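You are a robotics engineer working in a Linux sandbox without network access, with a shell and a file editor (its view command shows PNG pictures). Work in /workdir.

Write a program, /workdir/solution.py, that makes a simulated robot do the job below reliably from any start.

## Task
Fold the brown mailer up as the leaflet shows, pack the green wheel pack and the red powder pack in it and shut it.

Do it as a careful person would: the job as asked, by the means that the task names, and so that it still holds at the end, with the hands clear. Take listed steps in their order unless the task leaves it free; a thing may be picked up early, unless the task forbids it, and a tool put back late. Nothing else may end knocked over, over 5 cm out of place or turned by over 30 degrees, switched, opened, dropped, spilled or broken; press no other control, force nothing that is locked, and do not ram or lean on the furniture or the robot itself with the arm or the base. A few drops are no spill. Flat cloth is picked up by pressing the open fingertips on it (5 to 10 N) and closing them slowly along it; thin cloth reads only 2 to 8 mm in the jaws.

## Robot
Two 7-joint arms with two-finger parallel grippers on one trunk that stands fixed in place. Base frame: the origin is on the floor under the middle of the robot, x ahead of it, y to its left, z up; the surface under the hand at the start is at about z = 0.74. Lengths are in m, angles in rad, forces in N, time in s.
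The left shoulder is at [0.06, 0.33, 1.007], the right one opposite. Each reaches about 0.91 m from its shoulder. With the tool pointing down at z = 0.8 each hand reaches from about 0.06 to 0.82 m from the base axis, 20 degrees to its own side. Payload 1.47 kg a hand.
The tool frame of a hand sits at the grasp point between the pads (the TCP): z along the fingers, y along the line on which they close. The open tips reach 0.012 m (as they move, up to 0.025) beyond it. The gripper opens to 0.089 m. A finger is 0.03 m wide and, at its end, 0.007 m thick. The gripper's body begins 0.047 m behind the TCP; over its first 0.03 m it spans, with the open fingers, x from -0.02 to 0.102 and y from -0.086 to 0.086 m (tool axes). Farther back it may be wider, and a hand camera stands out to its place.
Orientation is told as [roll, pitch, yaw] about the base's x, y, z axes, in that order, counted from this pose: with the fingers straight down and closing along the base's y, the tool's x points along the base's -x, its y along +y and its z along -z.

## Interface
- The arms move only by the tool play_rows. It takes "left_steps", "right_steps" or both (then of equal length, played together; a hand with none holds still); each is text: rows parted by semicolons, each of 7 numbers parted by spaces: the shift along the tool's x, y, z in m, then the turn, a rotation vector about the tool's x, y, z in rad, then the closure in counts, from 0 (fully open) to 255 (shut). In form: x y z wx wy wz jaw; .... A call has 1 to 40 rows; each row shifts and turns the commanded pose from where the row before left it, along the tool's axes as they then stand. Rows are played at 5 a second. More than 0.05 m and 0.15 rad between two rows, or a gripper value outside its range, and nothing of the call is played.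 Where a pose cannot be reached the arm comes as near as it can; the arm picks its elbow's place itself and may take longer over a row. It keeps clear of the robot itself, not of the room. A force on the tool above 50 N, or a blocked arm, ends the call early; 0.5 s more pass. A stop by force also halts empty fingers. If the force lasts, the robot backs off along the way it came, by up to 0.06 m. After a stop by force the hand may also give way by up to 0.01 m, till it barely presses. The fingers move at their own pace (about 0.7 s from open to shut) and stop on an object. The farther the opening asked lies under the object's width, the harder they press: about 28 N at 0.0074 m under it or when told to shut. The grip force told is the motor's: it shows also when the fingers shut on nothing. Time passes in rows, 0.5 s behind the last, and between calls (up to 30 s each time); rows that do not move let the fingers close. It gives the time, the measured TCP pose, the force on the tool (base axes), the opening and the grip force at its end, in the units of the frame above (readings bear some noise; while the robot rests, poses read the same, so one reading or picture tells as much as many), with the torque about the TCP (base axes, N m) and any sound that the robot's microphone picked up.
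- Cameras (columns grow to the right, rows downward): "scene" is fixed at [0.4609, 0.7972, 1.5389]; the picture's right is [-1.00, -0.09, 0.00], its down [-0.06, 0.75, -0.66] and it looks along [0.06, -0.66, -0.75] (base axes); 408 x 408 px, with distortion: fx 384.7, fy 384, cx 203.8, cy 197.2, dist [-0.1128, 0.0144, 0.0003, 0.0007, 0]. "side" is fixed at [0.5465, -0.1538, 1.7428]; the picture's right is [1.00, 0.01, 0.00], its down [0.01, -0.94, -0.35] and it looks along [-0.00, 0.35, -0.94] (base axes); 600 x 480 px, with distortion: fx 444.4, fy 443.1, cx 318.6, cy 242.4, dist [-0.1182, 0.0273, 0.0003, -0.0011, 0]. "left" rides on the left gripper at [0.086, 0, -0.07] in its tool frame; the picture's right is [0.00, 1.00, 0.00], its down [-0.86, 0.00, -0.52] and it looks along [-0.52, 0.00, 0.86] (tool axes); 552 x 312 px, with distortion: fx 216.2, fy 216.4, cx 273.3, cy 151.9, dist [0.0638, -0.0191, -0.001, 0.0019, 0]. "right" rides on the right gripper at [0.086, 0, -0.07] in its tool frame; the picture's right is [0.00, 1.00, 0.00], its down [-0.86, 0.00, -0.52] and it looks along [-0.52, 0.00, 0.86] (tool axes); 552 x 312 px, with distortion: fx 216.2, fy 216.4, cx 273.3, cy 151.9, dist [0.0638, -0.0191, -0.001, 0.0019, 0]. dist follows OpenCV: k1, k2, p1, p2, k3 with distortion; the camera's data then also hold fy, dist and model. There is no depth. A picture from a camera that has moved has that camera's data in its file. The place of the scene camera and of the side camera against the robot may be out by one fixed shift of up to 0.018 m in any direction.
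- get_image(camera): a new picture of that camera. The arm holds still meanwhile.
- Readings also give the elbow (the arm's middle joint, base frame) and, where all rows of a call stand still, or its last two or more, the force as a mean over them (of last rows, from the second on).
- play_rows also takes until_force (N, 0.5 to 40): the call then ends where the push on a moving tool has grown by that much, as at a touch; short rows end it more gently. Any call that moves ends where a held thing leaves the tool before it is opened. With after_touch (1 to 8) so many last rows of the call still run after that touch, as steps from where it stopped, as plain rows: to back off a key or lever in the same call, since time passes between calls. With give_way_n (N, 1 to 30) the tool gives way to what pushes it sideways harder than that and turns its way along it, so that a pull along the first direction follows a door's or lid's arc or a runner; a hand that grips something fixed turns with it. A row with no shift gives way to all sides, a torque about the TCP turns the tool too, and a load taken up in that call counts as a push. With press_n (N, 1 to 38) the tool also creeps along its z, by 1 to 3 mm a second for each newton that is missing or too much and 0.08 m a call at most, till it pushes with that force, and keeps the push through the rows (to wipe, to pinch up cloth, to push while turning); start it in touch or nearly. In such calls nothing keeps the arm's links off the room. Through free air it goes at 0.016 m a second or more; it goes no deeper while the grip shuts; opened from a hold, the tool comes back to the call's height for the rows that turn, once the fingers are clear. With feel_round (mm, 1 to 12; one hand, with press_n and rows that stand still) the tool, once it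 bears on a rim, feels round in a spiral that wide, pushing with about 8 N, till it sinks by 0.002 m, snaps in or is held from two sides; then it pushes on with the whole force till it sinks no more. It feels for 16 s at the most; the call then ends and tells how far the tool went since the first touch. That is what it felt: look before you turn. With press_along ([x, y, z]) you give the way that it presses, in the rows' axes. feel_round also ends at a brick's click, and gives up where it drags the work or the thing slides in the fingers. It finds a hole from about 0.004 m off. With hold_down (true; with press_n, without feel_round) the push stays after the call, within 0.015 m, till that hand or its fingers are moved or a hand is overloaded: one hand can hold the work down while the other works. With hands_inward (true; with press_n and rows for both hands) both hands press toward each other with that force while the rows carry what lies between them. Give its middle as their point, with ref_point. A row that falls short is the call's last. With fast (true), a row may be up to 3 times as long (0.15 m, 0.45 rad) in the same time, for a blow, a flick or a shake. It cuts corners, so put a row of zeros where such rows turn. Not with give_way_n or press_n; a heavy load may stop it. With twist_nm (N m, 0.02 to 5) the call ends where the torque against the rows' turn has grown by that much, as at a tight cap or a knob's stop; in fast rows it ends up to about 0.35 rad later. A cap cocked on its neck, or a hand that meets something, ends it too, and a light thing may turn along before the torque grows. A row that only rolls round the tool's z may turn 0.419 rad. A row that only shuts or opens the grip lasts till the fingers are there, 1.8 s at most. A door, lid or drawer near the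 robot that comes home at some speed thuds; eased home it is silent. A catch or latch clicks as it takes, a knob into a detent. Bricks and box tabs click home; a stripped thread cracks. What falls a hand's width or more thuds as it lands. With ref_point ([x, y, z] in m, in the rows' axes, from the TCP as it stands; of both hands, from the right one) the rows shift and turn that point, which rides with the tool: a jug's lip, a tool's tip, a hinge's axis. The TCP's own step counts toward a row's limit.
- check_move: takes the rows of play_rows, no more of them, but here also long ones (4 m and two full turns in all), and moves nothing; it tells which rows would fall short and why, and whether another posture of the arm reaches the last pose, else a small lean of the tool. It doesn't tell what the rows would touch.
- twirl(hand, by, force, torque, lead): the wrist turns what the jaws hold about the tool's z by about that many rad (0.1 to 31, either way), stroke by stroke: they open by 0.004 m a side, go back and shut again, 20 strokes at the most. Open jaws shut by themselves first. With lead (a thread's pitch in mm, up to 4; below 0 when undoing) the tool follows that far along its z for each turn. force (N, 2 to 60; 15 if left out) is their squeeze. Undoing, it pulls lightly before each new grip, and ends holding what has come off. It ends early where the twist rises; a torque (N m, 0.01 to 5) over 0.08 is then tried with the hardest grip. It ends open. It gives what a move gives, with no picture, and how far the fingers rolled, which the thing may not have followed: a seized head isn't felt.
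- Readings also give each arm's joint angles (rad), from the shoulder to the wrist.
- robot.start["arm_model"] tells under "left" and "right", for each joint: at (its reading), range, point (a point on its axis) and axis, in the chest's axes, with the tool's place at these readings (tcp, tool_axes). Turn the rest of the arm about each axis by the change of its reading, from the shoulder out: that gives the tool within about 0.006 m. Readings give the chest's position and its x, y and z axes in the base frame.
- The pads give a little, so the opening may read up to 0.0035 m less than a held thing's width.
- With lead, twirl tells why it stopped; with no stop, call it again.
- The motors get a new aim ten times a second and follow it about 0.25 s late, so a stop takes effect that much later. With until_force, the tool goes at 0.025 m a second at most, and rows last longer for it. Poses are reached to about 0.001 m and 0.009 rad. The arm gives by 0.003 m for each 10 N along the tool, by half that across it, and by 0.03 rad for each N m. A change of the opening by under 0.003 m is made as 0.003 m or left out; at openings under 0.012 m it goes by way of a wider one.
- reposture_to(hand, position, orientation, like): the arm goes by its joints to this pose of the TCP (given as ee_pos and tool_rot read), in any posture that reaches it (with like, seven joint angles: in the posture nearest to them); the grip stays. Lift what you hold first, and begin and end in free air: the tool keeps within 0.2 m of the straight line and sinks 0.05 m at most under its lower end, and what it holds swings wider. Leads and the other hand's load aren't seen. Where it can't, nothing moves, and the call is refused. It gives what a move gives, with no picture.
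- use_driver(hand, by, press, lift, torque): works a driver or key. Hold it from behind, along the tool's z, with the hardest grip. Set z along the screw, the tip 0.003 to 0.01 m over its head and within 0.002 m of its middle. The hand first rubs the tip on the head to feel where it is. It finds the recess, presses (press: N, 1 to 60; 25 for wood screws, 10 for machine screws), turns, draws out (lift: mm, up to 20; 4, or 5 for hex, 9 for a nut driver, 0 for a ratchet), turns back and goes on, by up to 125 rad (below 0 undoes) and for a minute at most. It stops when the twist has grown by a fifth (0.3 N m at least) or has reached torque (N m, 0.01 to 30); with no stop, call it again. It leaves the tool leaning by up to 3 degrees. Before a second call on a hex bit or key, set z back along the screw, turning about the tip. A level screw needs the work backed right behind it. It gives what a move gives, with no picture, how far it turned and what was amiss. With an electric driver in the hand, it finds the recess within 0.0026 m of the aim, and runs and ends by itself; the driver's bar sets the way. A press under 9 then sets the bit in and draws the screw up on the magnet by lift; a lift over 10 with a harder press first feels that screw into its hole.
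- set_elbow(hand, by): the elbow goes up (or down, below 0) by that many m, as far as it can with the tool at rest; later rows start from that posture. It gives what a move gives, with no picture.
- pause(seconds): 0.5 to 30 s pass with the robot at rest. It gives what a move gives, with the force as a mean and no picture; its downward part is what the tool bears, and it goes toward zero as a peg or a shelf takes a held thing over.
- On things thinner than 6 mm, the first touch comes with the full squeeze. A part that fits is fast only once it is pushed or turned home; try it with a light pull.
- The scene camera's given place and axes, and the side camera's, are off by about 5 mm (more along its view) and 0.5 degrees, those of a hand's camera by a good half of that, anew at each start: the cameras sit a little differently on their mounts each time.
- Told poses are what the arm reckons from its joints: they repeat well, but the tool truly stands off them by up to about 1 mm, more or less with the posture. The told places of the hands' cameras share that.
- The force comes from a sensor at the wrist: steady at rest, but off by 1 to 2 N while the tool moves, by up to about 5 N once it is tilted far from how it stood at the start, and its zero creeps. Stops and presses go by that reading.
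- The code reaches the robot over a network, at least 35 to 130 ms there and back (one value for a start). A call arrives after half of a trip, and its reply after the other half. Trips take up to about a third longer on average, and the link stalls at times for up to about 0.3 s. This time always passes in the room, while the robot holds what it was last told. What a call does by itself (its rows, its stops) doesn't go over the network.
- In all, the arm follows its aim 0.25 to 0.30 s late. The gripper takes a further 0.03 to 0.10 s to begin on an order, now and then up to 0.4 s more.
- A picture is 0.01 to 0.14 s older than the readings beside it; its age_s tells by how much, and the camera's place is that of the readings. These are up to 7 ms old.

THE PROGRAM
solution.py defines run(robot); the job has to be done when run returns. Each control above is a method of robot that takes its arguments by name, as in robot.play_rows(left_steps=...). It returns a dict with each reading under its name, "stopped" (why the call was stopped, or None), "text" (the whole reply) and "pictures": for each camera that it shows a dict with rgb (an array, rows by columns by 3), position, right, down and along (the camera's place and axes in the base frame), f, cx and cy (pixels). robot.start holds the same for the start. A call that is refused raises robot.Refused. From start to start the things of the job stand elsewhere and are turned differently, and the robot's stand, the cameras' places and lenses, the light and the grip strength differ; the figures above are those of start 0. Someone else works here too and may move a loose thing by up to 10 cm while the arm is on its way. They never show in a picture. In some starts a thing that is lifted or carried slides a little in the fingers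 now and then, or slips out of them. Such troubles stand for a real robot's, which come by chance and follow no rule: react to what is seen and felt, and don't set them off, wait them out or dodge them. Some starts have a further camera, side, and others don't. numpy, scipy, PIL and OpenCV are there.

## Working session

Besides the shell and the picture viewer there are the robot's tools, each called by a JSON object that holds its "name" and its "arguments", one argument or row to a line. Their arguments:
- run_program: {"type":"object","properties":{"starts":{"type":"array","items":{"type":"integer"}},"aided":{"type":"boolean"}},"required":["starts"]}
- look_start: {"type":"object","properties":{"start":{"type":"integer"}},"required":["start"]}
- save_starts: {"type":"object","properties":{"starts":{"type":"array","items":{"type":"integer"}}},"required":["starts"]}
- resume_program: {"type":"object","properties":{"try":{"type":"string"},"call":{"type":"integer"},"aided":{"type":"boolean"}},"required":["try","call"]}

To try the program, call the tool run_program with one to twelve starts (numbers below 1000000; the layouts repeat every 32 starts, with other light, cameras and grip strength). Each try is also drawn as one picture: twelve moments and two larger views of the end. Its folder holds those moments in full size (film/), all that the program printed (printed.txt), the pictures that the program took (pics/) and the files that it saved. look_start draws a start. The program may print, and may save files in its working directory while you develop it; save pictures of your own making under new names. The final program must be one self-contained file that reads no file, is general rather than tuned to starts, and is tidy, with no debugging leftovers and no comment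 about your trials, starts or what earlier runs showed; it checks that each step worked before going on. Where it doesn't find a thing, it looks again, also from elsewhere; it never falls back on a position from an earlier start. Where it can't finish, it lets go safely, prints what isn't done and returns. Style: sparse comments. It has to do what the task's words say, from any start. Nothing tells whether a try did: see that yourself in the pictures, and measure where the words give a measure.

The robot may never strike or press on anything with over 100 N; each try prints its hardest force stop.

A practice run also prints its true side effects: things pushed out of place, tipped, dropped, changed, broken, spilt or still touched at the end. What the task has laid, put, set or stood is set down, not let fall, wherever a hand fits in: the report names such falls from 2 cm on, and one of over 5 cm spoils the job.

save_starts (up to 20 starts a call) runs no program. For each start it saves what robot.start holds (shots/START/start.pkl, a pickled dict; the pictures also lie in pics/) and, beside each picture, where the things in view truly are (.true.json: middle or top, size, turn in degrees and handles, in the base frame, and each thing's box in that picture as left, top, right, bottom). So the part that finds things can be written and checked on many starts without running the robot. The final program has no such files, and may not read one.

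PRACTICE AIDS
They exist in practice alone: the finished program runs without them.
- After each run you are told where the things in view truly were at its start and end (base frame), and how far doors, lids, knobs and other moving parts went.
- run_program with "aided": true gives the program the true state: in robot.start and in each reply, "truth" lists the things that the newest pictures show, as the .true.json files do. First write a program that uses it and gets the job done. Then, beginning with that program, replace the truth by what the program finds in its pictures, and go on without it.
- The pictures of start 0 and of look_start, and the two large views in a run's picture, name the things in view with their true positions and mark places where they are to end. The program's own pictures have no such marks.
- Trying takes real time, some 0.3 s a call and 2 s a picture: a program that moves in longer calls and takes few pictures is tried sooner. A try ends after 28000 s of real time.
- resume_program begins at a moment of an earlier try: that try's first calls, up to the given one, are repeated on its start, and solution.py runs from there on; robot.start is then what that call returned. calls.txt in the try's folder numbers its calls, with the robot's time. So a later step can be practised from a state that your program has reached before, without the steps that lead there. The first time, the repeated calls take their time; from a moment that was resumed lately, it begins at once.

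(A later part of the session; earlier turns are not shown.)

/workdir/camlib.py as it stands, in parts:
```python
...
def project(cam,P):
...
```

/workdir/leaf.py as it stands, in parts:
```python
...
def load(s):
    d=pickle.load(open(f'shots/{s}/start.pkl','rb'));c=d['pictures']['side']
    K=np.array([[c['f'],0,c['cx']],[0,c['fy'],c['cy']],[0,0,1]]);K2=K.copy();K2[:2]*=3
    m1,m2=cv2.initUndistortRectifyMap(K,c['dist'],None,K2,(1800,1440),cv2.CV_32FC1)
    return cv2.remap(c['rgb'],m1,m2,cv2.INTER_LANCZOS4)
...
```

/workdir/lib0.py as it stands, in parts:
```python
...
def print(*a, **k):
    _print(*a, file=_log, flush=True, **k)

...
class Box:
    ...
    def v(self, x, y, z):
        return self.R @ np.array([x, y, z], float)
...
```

```bash
cd /workdir && cat model.py camlib.py; for e in 16 18 20 21 22 26 27; do echo "=== e$e"; cat exp/e$e.py; done
```

```text
def mirrored(half):
    return half + [(-x, y) for x, y in half[::-1]]

def build_panels():
    """name: (parent, point on its crease, crease axis, outline); flat blank, mm"""
    notch = [(11 * cs(a), -116.7 + 10 * sn(a)) for a in (0, 30, 60)]
    corner = [(45.5 + 22 * cs(a), 257 + 22 * sn(a)) for a in (0, 22, 45, 68, 90)]
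    T = {"floor": (None, (0, 0), (1, 0), mirrored([(83.3, -54), (83.3, 54)])),
         "front": ("floor", (0, -54), (-1, 0), mirrored([(81, -54), (81, -116.7)] + notch)),
         "back": ("floor", (0, 54), (1, 0), mirrored([(81, 54), (81, 117)])),
         "lid": ("back", (0, 117), (1, 0), mirrored([(72.5, 117), (72.5, 222)])),
         "tuck": ("lid", (0, 222), (1, 0), mirrored([(67.5, 222)] + corner))}
    ear = [(80, 58), (128, 58), (131.5, 61), (131.5, 98), (106, 112), (80, 114)]
    parts = {"ear_front": ("front", 80, [(x, -y) for x, y in ear]), "ear_back": ("back", 80, ear),
             "wing": ("lid", 72, [(72, 120), (86, 125), (100, 135), (113, 149), (125, 165), (125, 195), (72, 214)]),
             "outer": ("floor", 83.3, [(83.3, -55), (146.3, -55), (146.3, 55), (83.3, 55)]),
             "top": ("outer", 146.3, [(146.3, -52), (153, -52), (153, 52), (146.3, 52)]),
             "inner": ("top", 153, [(153, -52), (215.3, -49), (215.3, 49), (153, 52)])}
    for s in (-1, 1):
        for name, (parent, x, outline) in parts.items():
            T[name, s] = ((parent, s) if parent in parts else parent, (s * x, 0), (0, -s), [(s * u, v) for u, v in outline])
    return T

PANELS = build_panels()

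def panel_frames(folds):
    """place of each panel's flat coordinates in the box frame, for crease angles in degrees"""
    F = {}
    for name, (parent, c, axis, _) in PANELS.items():
        R, t = F[parent] if parent else (np.eye(3), np.array([0, 0, 1.5]))
        S = cv2.Rodrigues(np.array([*axis, 0.]) * np.radians(folds.get(name, 0)))[0]; c = np.array([*c, 0.])
        F[name] = (R @ S, t + R @ (c - S @ c))
    return F
import numpy as np, cv2
def project(cam,P):
    P=np.asarray(P,float)
    d=P-np.asarray(cam['position'])
    x=d@np.asarray(cam['right']); y=d@np.asarray(cam['down']); z=d@np.asarray(cam['along'])
    z=np.maximum(z,1e-6)
    x=x/z;y=y/z
    k1,k2,p1,p2,k3=cam.get('dist',[0]*5)
    r2=x*x+y*y
    g=1+k1*r2+k2*r2*r2+k3*r2**3
    u=x*g+2*p1*x*y+p2*(r2+2*x*x); v=y*g+p1*(r2+2*y*y)+2*p2*x*y
    u=np.where(r2>2.6,1e3,u)
    return np.stack([cam['f']*u+cam['cx'],cam.get('fy',cam['f'])*v+cam['cy']],-1)
def ortho(cam,pose,xs,ys,z):
    X,Y=np.meshgrid(xs,ys)
    c,s=np.cos(pose[2]),np.sin(pose[2])
    P=np.stack([pose[0]+c*X-s*Y,pose[1]+s*X+c*Y,np.full_like(X,z)],-1)
    uv=project(cam,P).astype(np.float32)
    return cv2.remap(cam['rgb'],uv[...,0],uv[...,1],cv2.INTER_CUBIC)
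=== e16
def run(robot):
    A = Job(robot); A.look()
    front_wall(A)
    A.look(); back_lift(A)
    A.up("left", 80); hold_flap(A, "left")
    back_fold(A)
    A.up("left", 90)
    hold_at(A, "left", -35, 0, A.tool("left", -90, 15), 0, 20)
    ears(A, "right")
=== e18
def run(robot):
    A = Job(robot); A.look()
    ears(A, "right"); A.look()
    p = A.cmd["right"]
    A.one("right", [A.w("right", 150, 0, 130, A.tool("right", -90, 10))])
    A.up("left", 100)
    A.one("left", [A.w("left", 150, 0, 130, A.tool("left", -90, 10))]); A.pic("left"); A.st("swap")
    hold_at(A, "right", 35, 0, A.tool("right", -90, 6), 0, 20)
    ears(A, "left")
=== e20
YAW = -22
def run(robot):
    A = Job(robot); A.look(); h = "right"
    A.up(h, 110); A.one(h, [A.w(h, 190, -20, 130, A.cmd[h][1])])
    A.one("left", [A.w("left", 150, -20, 130, A.cmd["left"][1])]); A.pic("left"); A.look()
    hold_ears(A, "left"); A.look()
    side_raise(A, h); A.look()
    side_roll(A, h)
    A.one(h, [lead(A, h, 55, 12, 0, 44)] * 3); A.st("open", [h])
    A.one(h, [lead(A, h, 55, 110, 0, 44)]); A.pic(h); A.st("end")
=== e21
YAW = -22
def run(robot):
    A = Job(robot); A.look(); h = "left"
    A.one(h, [span(A, h, 83, 50, 50), span(A, h, 83, 62, 50), span(A, h, 83, 120, 50), span(A, h, 180, 130, 50)]); A.pic(h); A.st("released"); A.look()
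    R = A.tool("right", -90, 8, 3); w = A.w("right", 80, -8, 120, R)
    A.one("right", [lead(A, "right", 110, 130, 0, 44)])
    posture(A, "right", w[0], w[1]); A.one("right", [w, A.w("right", 87, -8, 76, R)]); A.pic("right")
    A.press("right", 18); A.st("hold"); A.look()
    side_raise(A, h); A.look()
    side_roll(A, h)
    A.one(h, [lead(A, h, 55, 12, 0, 44)] * 3); A.st("open", [h])
    A.one(h, [lead(A, h, 55, 110, 0, 44)]); A.pic(h); A.st("end")
    A.up("right", 60); A.pic("right"); A.st("free")
=== e22
YAW = -22
def run(robot):
    A = Job(robot); A.look(); h = "left"
    side_roll(A, h)
    A.up("right", 60); A.pic("right"); A.st("free")
=== e26
def run(robot):
    A = Job(robot); A.look(); HIDE.update("lfe rfe lbe rbe lo ro lt rt li ri".split())
    P = lambda: print({k: A.B.inv(v["centre"]).round(1) for k, v in truth(A.last).items() if "pack" in k})
    A.go(left=[lead(A, "left", 200, 150, 0, 0)], right=[A.w("right", 200, -20, 150, A.cmd["right"][1])]); A.pic("scene"); A.st("start")
    h = "right"; pack(A, h, 17); P(); A.look(); shove(A, h); P(); A.one(h, [put_pose(A, h, 260, 130, 0)]); A.pic("scene")
    h = "left"; pack(A, h, 17); P(); A.one(h, [put_pose(A, h, 260, 130, 0)]); A.pic("scene"); A.look()
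    for h in HANDS:
        w = pinch_pose(A, h, 130, 30); posture(A, h, w[0] + A.B.v(SIDE[h] * .2, 0, 0), w[1])
    pinch(A, "left"); wing(A, "right", 156); unpinch(A, "left"); A.look()
    h = "right"; pinch(A, h); wing(A, "left", 156); B = A.B; T = Box(.57, 0, -np.pi / 2); way = []
    A.one("left", [(A.cmd["left"][0] + [0, .04, 0], A.cmd["left"][1])])
    for f in np.linspace(0, 1, 10):
        A.B = between(B, T, f); way.append(pinch_pose(A, h, 48, 0))
    A.one(h, way); A.pic("scene"); A.look(); A.st("moved"); unpinch(A, h); A.look(); P()
    hold_top(A, h)
    lid(A, "left")
=== e27
def run(robot):
    A = Job(robot); A.look(); HIDE.update("lfe rfe lbe rbe lo ro lt rt li ri".split())
    tuck(A, "left"); A.up("left", 80); A.last = A.robot.pause(seconds=5); A.pic("left"); A.pic("scene"); A.st("end")
```

```bash
cd /workdir && cat mk.sh last.sh lg.sh mont.py; ls runs | tail -5; ls runs/040*/ runs/040*/pics | head -40; cat shots/4/pics/000_left.true.json | head -c 1500; python3 -c "
import pickle
s=pickle.load(open('shots/4/start.pkl','rb')); print(s.keys()); print({k:v for k,v in s['pictures']['left'].items() if k!='rgb'}); print(s['text'][:1500])"
```

```text
#!/bin/bash
cat "$@" > /workdir/solution.py
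#!/bin/bash
ls -d /workdir/runs/*/ | sort -V | tail -1
#!/bin/bash
cut -c1-250 $(/workdir/last.sh)log.txt | sed "${1:-s/M\[.*t0 //}" | grep -v '^posture'
ls $(/workdir/last.sh)pics/ 2>/dev/null | grep png | sed 's/.png//' | tr '\n' ' '
import sys
from PIL import Image, ImageDraw
# usage: mont.py out cols width files...
out,cols,w=sys.argv[1],int(sys.argv[2]),int(sys.argv[3])
ims=[]
for f in sys.argv[4:]:
    crop=None
    if '@' in f:
        f,c=f.split('@'); crop=tuple(int(x) for x in c.split(','))
    im=Image.open(f).convert('RGB')
    if crop: im=im.crop(crop)
    im=im.resize((w,int(im.height*w/im.width)),Image.LANCZOS)
    ImageDraw.Draw(im).text((4,4),f.split('/')[-1][:-4],fill=(255,0,0))
    ims.append(im)
rows=[ims[i:i+cols] for i in range(0,len(ims),cols)]
H=sum(max(i.height for i in r) for r in rows)
W=Image.new('RGB',(w*cols,H)); y=0
for r in rows:
    for k,i in enumerate(r): W.paste(i,(k*w,y))
    y+=max(i.height for i in r)
W.save(out)
046_start4
047_start4
048_start4
049_start4
050_start4
runs/040_start4/:
calls.txt
film
film.png
log.txt
pics
printed.txt
solution.py

runs/040_start4/pics:
196_left.json
196_left.png
200_left.json
200_left.png
202_left.json
202_left.png
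205_left.json
205_left.png
207_left.json
207_left.png
209_left.json
209_left.png
211_left.json
211_left.png
213_left.json
213_left.png
215_left.json
215_left.png
219_left.json
219_left.png
222_left.json
222_left.png
224_right.json
224_right.png
{"time_s": 0.0, "things": [{"name": "brown mailer", "centre": [0.547, 0.012, 0.741], "size": [0.166, 0.108, 0.003], "yaw": -104.0, "tilt": 0, "foot_top_z": [0.74, 0.743], "box": [59, 86, 186, 173]}, {"name": "green wheel pack", "centre": [0.6, 0.312, 0.75], "size": [0.08, 0.048, 0.02], "yaw": -20.0, "tilt": 0, "foot_top_z": [0.74, 0.76], "box": [293, 138, 341, 188]}, {"name": "brown mailer inside", "top": [0.551, 0.011, 0.743], "size": [0.122, 0.081], "yaw": -104.0}, {"name": "red powder pack", "centre": [0.57, -0.27, 0.749], "size": [0.072, 0.042, 0.018], "yaw": 171.0, "tilt": 0, "foot_top_z": [0.74, 0.758]}, {"name": "brown mailer left front ear", "centre": [0.492, 0.133, 0.741], "handles": [[0.5, 0.15, 0.741]], "moves": "turns", "axis": [0.97, -0.25, 0.0], "pivot": [0.484, 0.111, 0.741], "now": -0.0, "shut_open": [90.0, 0.0], "box": [182, 75, 220, 121]}, {"name": "brown mailer left inner wall", "centre": [0.593, 0.19, 0.741], "handles": [[0.599, 0.213, 0.741]], "moves": "turns", "axis": [0.97, -0.25, 0.0], "pivot": [0.585, 0.16, 0.741], "now": 0.0, "shut_open": [90.0, 0.0], "box": [223, 128, 268, 183]}, {"name": "brown mailer left wall top", "centre": [0.584, 0.157, 0.741], "moves": "turns", "axis": [0.97, -0.25, 0.0], "pivot": [0.584, 0.154, 0.741], "now": 0.0, "shut_open": [90.0, 0.0], "box": [218, 127, 231, 179]}, {"name": "brown mailer left outer wall", "centre": [0.576, 0.123, 0.741], "moves": "turns", "axis": [0.97, -0.25, 0.0], "pivot": [0.568, 0.093, 0.741], "now":dict_keys(['stopped', 'text', 't', 'left_ee_pos', 'left_tool_rot',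 'left_force', 'left_ft_torque', 'left_grip_width', 'left_finger_force', 'left_joint angles', 'left_elbow', 'right_ee_pos', 'right_tool_rot', 'right_force', 'right_ft_torque', 'right_grip_width', 'right_finger_force', 'right_joint angles', 'right_elbow', 'chest position', 'chest axes', 'pictures', 'arm_model'])
{'position': array([0.3891, 0.2414, 1.051 ]), 'right': array([-0.003 ,  1.    , -0.0023]), 'down': array([0.8567, 0.0038, 0.5157]), 'along': array([ 5.157e-01, -4.000e-04, -8.567e-01]), 'f': 216.2, 'cx': 273.3, 'cy': 151.9, 'fy': 216.4, 'dist': array([ 0.0638, -0.0191, -0.001 ,  0.0019,  0.    ]), 'model': 'radial', 'age_s': 0.035}
t: 0.0
left_ee_pos: [0.4759, 0.243, 0.9816]
left_tool_rot: [0.001, 0.002, 0.004]
left_force: [0.0, 0.0, 0.0]
left_ft_torque: [0.0, 0.0, 0.0]
left_grip_width: 0.0889
left_finger_force: 0.1
left_joint angles: [1.576, -0.508, -1.183, 2.142, -0.494, 1.248, -2.527]
left_elbow: [0.109, 0.4551, 1.2731]
right_ee_pos: [0.37, -0.1299, 1.0804]
right_tool_rot: [0.0, 0.0, 0.0]
right_force: [0.0, 0.0, 0.0]
right_ft_torque: [0.0, 0.0, 0.0]
right_grip_width: 0.0889
right_finger_force: 0.1
right_joint angles: [1.058, -0.408, -0.386, 2.082, -0.15, 1.442, -2.421]
right_elbow: [0.042, -0.402, 1.295]
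chest position: [0.0, 0.0, 1.0069]
chest axes: [[1.0, 0.0004, 0.0], [-0.0004, 1.0, 0.0], [0.0, 0.0, 1.0]]
```

```bash
cd /workdir && python3 mont.py v/m.png 3 552 shots/0/pics/000_left.png shots/3/pics/000_right.png shots/7/pics/000_left.png shots/11/pics/000_right.png shots/14/pics/000_left.png shots/19/pics/000_right.png shots/22/pics/000_left.png shots/27/pics/000_right.png shots/30/pics/000_left.png
```

```text
(no output)
```

View /workdir/v/m.png

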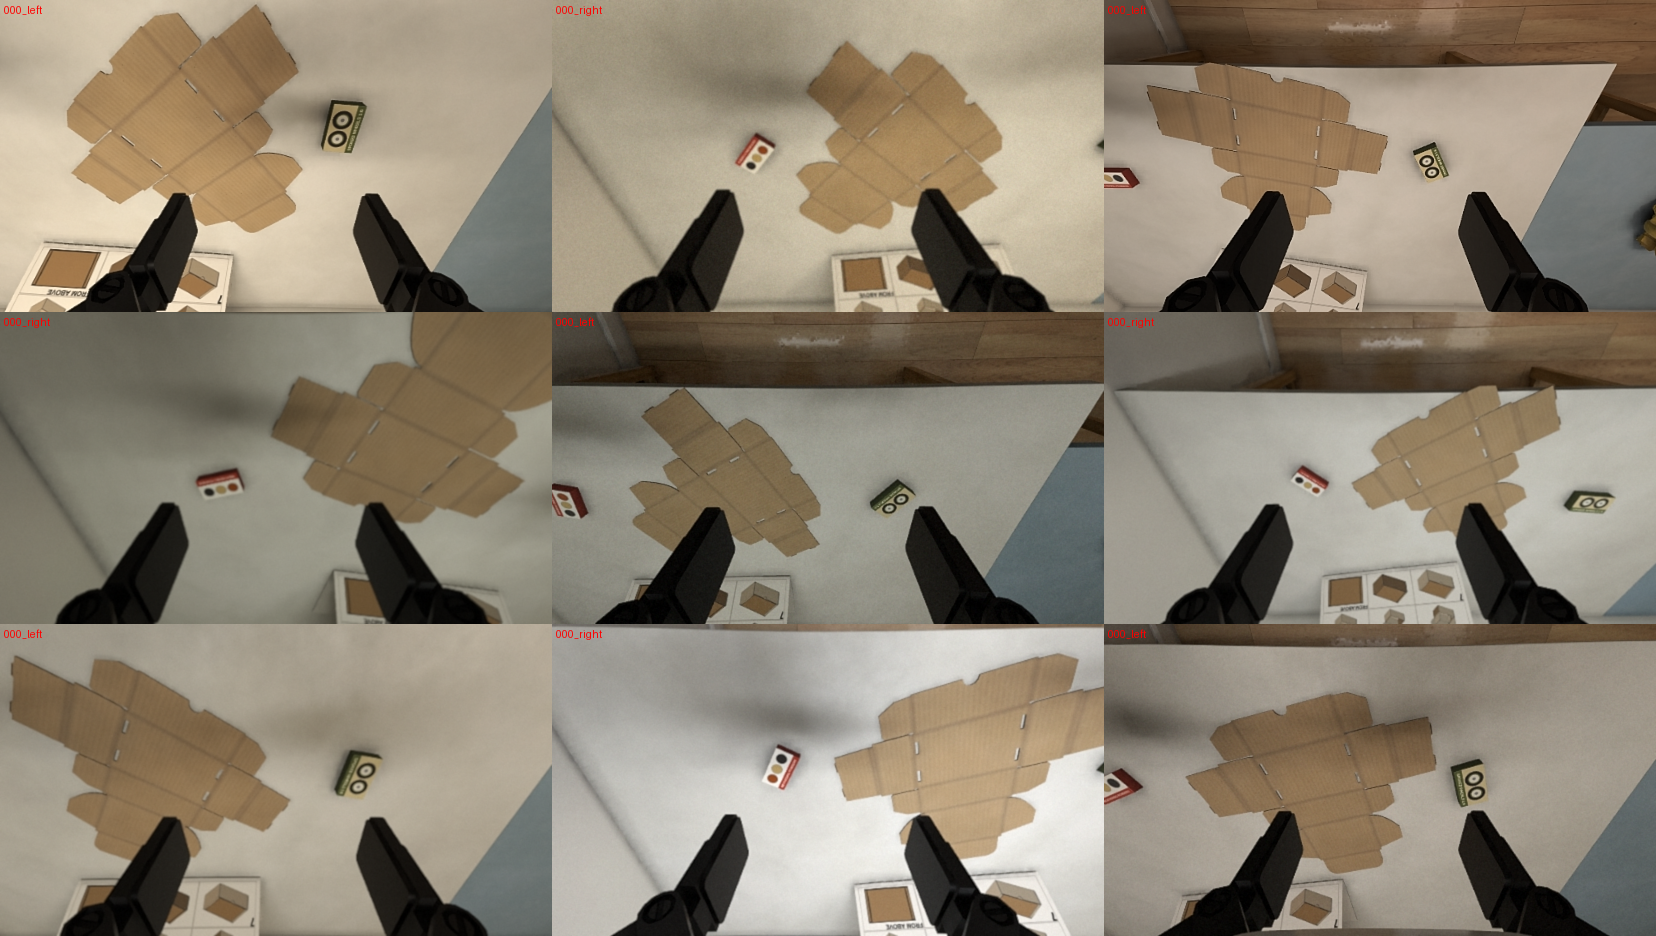

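```bash
cd /workdir && cat > t4.py <<'EOF'
import pickle, json, numpy as np, cv2
from camlib import project
np.set_printoptions(precision=2,suppress=True,linewidth=200)
for n in range(0,32,2):
    s=pickle.load(open(f'shots/{n}/start.pkl','rb'))
    T={t['name']:t for t in json.load(open(f'shots/{n}/pics/000_scene.true.json'))['things']}
    m=T['brown mailer']; y=np.radians(m['yaw']); R=np.array([[np.cos(y),-np.sin(y),0],[np.sin(y),np.cos(y),0],[0,0,1]])
    for h in ('left','right'):
        c=s['pictures'][h]; rgb=c['rgb'].astype(float)
        def samp(P):
            uv=project(c,P); ok=(uv[:,0]>2)&(uv[:,0]<549)&(uv[:,1]>2)&(uv[:,1]<309); uv=uv[ok].round().astype(int); v=rgb[uv[:,1],uv[:,0]]; return v[v.max(1)>50]
        g=np.random.default_rng(0)
        card=samp(np.c_[g.uniform(-.065,.065,2000),g.uniform(-.1,.25,2000),np.zeros(2000)]@R.T+m['centre'])
        P=np.c_[g.uniform(.42,.75,4000),g.uniform(-.5,.5,4000),np.full(4000,.74)]
        P=P[np.linalg.norm(P-(m['centre']+R@[0,.07,0]),axis=1)>.26]
        tab=samp(P)
        if len(card)<100 or len(tab)<100: continue
        f=lambda v: np.c_[np.log(v[:,0]/v[:,1]),np.log(v[:,2]/v[:,1])]
        t=np.median(f(tab),0); 
        k=lambda v:(f(v)-t)@[1,-1]
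        print(n,h[0],'tab',np.median(tab,0),'card',np.median(card,0),'d',np.median(f(card),0)-t,'k tab',np.percentile(k(tab),[5,50,95]),'card',np.percentile(k(card),[2,50,98]))
EOF
python3 t4.py
```

```text
0 l tab [223. 208. 182.] card [177. 142.  97.] d [ 0.15 -0.24] k tab [-0.01  0.    0.01] card [0.36 0.39 0.42]
0 r tab [206. 187. 159.] card [186. 146.  97.] d [ 0.15 -0.24] k tab [-0.01 -0.    0.04] card [0.35 0.39 0.42]
2 l tab [195. 183. 164.] card [152. 121.  84.] d [ 0.17 -0.25] k tab [-0.02 -0.    0.08] card [0.36 0.42 0.49]
2 r tab [184. 170. 149.] card [162. 126.  87.] d [ 0.17 -0.25] k tab [-0.02 -0.    0.06] card [0.37 0.41 0.48]
4 l tab [164. 147. 131.] card [133. 101.  71.] d [ 0.17 -0.23] k tab [-0.03 -0.    0.08] card [0.35 0.4  0.44]
4 r tab [174. 156. 138.] card [148. 112.  78.] d [ 0.17 -0.24] k tab [-0.02 -0.    0.09] card [0.36 0.41 0.45]
6 l tab [147. 151. 146.] card [120. 104.  80.] d [ 0.16 -0.23] k tab [-0.01 -0.    0.03] card [0.37 0.4  0.42]
6 r tab [154.  154.  146.5] card [125. 105.  79.] d [ 0.17 -0.24] k tab [-0.01  0.    0.04] card [0.37 0.4  0.43]
8 l tab [189. 180. 169.] card [159. 130.  96.] d [ 0.16 -0.23] k tab [-0.02 -0.    0.09] card [0.31 0.39 0.43]
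8 r tab [160. 159. 150.] card [154. 131.  98.] d [ 0.15 -0.23] k tab [-0.02 -0.    0.05] card [0.34 0.38 0.41]
10 l tab [178. 165. 147.] card [146. 116.  81.] d [ 0.16 -0.25] k tab [-0.01 -0.    0.03] card [0.37 0.42 0.45]
10 r tab [183. 171. 151.] card [159. 126.  88.] d [ 0.16 -0.24] k tab [-0.02 -0.    0.07] card [0.36 0.41 0.46]
12 l tab [223. 206. 178.] card [181. 144.  98.] d [ 0.16 -0.24] k tab [-0.01 -0.    0.15] card [0.37 0.4  0.42]
12 r tab [199. 188. 162.] card [166.5 135.   91. ] d [ 0.16 -0.24] k tab [-0.01 -0.    0.17] card [0.37 0.4  0.43]
14 l tab [151. 149. 137.] card [125. 107.  77.] d [ 0.15 -0.25] k tab [-0.02  0.    0.21] card [0.34 0.4  0.44]
14 r tab [172. 164. 146.] card [159. 131.  92.] d [ 0.15 -0.24] k tab [-0.02  0.    0.05] card [0.35 0.38 0.4 ]
16 l tab [154. 145. 134.] card [119.  95.  70.] d [ 0.17 -0.23] k tab [-0.02 -0.    0.08] card [0.36 0.4  0.43]
16 r tab [136. 129. 120.] card [113.  90.  66.] d [ 0.17 -0.23] k tab [-0.02 -0.    0.06] card [0.34 0.4  0.44]
18 l tab [220.  206.  181.5] card [193. 157. 111.] d [ 0.14 -0.23] k tab [-0.03 -0.    0.07] card [0.33 0.37 0.39]
18 r tab [219. 218. 204.] card [197. 168. 126.] d [ 0.15 -0.22] k tab [-0.04 -0.    0.22] card [0.34 0.38 0.41]
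20 l tab [197. 181. 161.] card [136. 106.  76.] d [ 0.16 -0.22] k tab [-0.02 -0.    0.1 ] card [0.34 0.38 0.42]
20 r tab [156. 144. 124.] card [123.  97.  67.] d [ 0.16 -0.22] k tab [-0.02 -0.    0.06] card [0.34 0.39 0.42]
22 l tab [168. 160. 143.] card [139. 112.  79.] d [ 0.16 -0.23] k tab [-0.02 -0.    0.07] card [0.36 0.39 0.43]
22 r tab [157. 146. 130.] card [140. 111.  78.] d [ 0.16 -0.23] k tab [-0.02 -0.    0.06] card [0.34 0.39 0.43]
24 l tab [163. 156. 144.] card [141. 114.  82.] d [ 0.17 -0.24] k tab [-0.01 -0.    0.17] card [0.37 0.41 0.44]
24 r tab [164. 155. 145.] card [153. 123.  90.] d [ 0.16 -0.24] k tab [-0.02 -0.    0.03] card [0.37 0.4  0.43]
26 l tab [186. 178. 171.] card [165. 134. 103.] d [ 0.16 -0.23] k tab [-0.02 -0.    0.22] card [0.36 0.39 0.41]
26 r tab [174. 158. 146.] card [162. 126.  92.] d [ 0.15 -0.23] k tab [-0.02  0.    0.06] card [0.3  0.39 0.43]
28 l tab [178. 168. 150.] card [151. 120.  84.] d [ 0.17 -0.24] k tab [-0.02 -0.    0.06] card [0.36 0.41 0.45]
28 r tab [172. 156. 135.] card [149. 114.  78.] d [ 0.17 -0.24] k tab [-0.02 -0.    0.05] card [0.37 0.4  0.43]
30 l tab [161. 153. 141.] card [139. 113.  82.] d [ 0.16 -0.23] k tab [-0.02  0.    0.08] card [0.36 0.4  0.44]
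30 r tab [155. 153. 143.] card [141. 119.  87.] d [ 0.16 -0.23] k tab [-0.02 -0.    0.05] card [0.33 0.39 0.44]
```

```bash
cd /workdir && ls runs/046_start4/pics | grep png | tr '\n' ' '; ls runs/03[3-8]*/pics | grep png | tr '\n' ' '; cat runs/046_start4/pics/$(ls runs/046_start4/pics | grep json | head -1); tail -5 runs/046_start4/calls.txt | cut -c1-300; cat coll.py | head -80
```

```text
227_right.png 229_scene.png 232_right.png 237_right.png 243_right.png 247_right.png 249_scene.png 252_left.png 257_left.png 263_left.png 265_scene.png 271_right.png 273_right.png 276_right.png 280_right.png 287_left.png 289_left.png 291_left.png 295_left.png 298_scene.png 309_left.png 310_scene.png 312_left.png 313_scene.png 315_left.png 316_scene.png 318_left.png 319_scene.png 321_left.png 322_scene.png 324_left.png 325_scene.png 327_left.png 328_scene.png 330_left.png 331_scene.png 333_left.png 334_scene.png 036_right.png 069_right.png 074_right.png 078_right.png 083_right.png 084_right.png 094_right.png 096_right.png 098_right.png 100_right.png 105_right.png 107_right.png 109_right.png 112_right.png 114_right.png 116_right.png 118_right.png 120_right.png 122_right.png 125_right.png 070_right.png 076_right.png 081_right.png 086_right.png 090_left.png 100_left.png 105_left.png 109_left.png 114_left.png 115_left.png 129_left.png 132_left.png 134_left.png 136_left.png 140_left.png 143_left.png 145_left.png 147_left.png 149_left.png 151_left.png 153_left.png 155_left.png 157_left.png 159_left.png 162_left.png 116_left.png 120_left.png 122_left.png 125_left.png 128_left.png 130_left.png 139_right.png 141_right.png 143_right.png 145_right.png 150_right.png 152_right.png 154_right.png 156_right.png 158_right.png 161_right.png 163_right.png 165_right.png 168_right.png 116_left.png 120_left.png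 122_left.png 125_left.png 127_left.png 131_left.png 140_right.png 142_right.png 144_right.png 146_right.png 151_right.png 153_right.png 155_right.png 157_right.png 159_right.png 161_right.png 164_right.png 166_right.png 169_right.png {"position": [0.5094, -0.1876, 0.9352], "right": [-0.995, -0.0854, -0.0529], "down": [-0.0995, 0.7711, 0.6288], "along": [-0.0128, 0.6309, -0.7758], "f": 216.2, "cx": 273.3, "cy": 151.9, "fy": 216.4, "dist": [0.0638, -0.0191, -0.001, 0.0019, 0], "model": "radial", "age_s": 0.045}282 560.4 s get_image
283 560.5 s get_image
284 563.5 s play_rows
285 563.6 s get_image
286 563.6 s get_image
import os; os.chdir('/workdir')
exec(open('lib0.py').read()); exec(open('kin.py').read()); exec(open('steps.py').read()); exec(open('model.py').read())
from scipy.spatial import cKDTree
def boxpts(lo, hi, d=4):
    g = [np.linspace(a, b, max(2, int(abs(b - a) / d) + 1)) for a, b in zip(lo, hi)]
    P = np.stack(np.meshgrid(*g), -1).reshape(-1, 3)
    return P[np.any((P == lo) | (P == hi), 1)]
def rod(a, b, r, hx, d=5):
    out = []
    for f in np.linspace(0, 1, max(2, int(np.linalg.norm(np.subtract(a, b)) / d))):
        c = np.array(a) * (1 - f) + np.array(b) * f
        out += [(x, c[0] + r * cs(t), c[1] + r * sn(t)) for x in (-hx, 0, hx) for t in range(0, 360, 45)]
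    return np.array(out)
def gripper(g):
    t = tipz(g); G = {}
    for s in (-1, 1):
        m = np.array([1, s, 1])
        G["tip%+d" % s] = np.vstack([boxpts((-15, g / 2, t - 17), (15, g / 2 + 6, t), 2), boxpts((-15, g / 2, t - 36), (15, g / 2 + 9.5, t - 17), 3)]) * m
        G["link%+d" % s] = np.vstack([rod((g / 2 + 7, t - 40), (g / 2 + 26, t - 61), 7, 10), rod((g / 2 + 26, t - 61), (35, -91), 8, 12), rod((g / 2 + 11, t - 46), (20, -76), 7, 19)]) * m
    G["body"] = np.vstack([boxpts((-20, -30, -70), (20, 30, -47), 6), boxpts((-37, -48, -150), (37, 48, -70), 7), boxpts((-72, -18, -142), (-37, 18, -95), 6)])
    G["wrist"] = np.array([(45 * cs(a), 45 * sn(a), z) for a in range(0, 360, 15) for z in range(-300, -149, 10)])
    G["cam"] = np.vstack([boxpts((70, -21, -88), (104, 21, -55), 5), np.linspace((37, 0, -150), (90, 0, -88), 15)])
    return G
def hand_pts(B, w):
    p, R, j = w; g = 88.8 * (1 - j / 255)
    return {k: (B.R.T @ ((p - B.o)[:, None] * 1000 + R @ v.T)).T for k, v in gripper(g).items()}
def pdist(P, R, t, poly):
    q = (P - t) @ R; poly = np.array(poly, np.float32)
    a = poly; b = np.roll(poly, -1, 0); d = b - a
    u = np.clip(((q[:, None, :2] - a) * d).sum(-1) / (d * d).sum(-1), 0, 1)
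    e = np.linalg.norm(q[:, None, :2] - a - u[..., None] * d, axis=-1).min(1)
    cr = ((a[:, 1] > q[:, None, 1]) != (b[:, 1] > q[:, None, 1])) & (q[:, None, 0] < d[:, 0] * (q[:, None, 1] - a[:, 1]) / np.where(d[:, 1] == 0, 1e-9, d[:, 1]) + a[:, 0])
    e[cr.sum(1) % 2 == 1] = 0
    return np.hypot(e, q[:, 2]) - 1.5
def check(B, hands, folds, lim=8):
    F = panel_frames(folds); H = [hand_pts(B, w) for w in hands]; out = []
    for i, h in enumerate(H):
        for k, P in h.items():
            if P[:, 2].min() < lim and not k.startswith("tip"): out.append("%d%s-table %.0f" % (i, k, P[:, 2].min()))
            for n, (R, t) in F.items():
                d = pdist(P, R, t, PANELS[n][3]).min()
                if d < lim: out.append("%d%s-%s %.0f" % (i, k, n if isinstance(n, str) else n[0] + "LR"[n[1] > 0], d))
    if len(H) == 2:
        for k, P in H[0].items():
            T = cKDTree(P)
            for l, Q in H[1].items():
                d = T.query(Q)[0].min()
                if d < 2 * lim: out.append("%s|%s %.0f" % (k, l, d))
    return out
def view(B, hands, folds, S=1.3):
    F = panel_frames(folds); ims = []
    for ax, o in (((0, 2), (260, 280)), ((1, 2), (200, 280)), ((0, 1), (260, 150))):
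        im = np.full((int(300 * S), int((520 if ax[0] == 0 else 400) * S), 3), 255, np.uint8)
        pr = lambda P: np.int32(np.stack([(P[:, ax[0]] + o[0]) * S, (o[1] - P[:, ax[1]]) * S], 1))
        for w, c in zip(hands, ((200, 120, 0), (0, 0, 220))):
            for P in hand_pts(B, w).values():
                for u in pr(P): cv2.circle(im, tuple(map(int, u)), 0, c)
        for n, (R, t) in F.items():
            cv2.polylines(im, [pr(np.c_[PANELS[n][3], np.zeros(len(PANELS[n][3]))] @ R.T + t)], True, (0, 90, 0), 1, cv2.LINE_AA)
        ims.append(im)
    return np.hstack(ims)
class Fake(Job):
    def __init__(self): self.B = Box(.48, 0, -np.pi / 2)
A = Fake()
KIN = {h: Kin(START, h) for h in HANDS}
def ikinfo(h, w):
    q, e = KIN[h].solve(w[0], w[1]); return "q%s e%.4f" % (np.round(q, 1), e)
```

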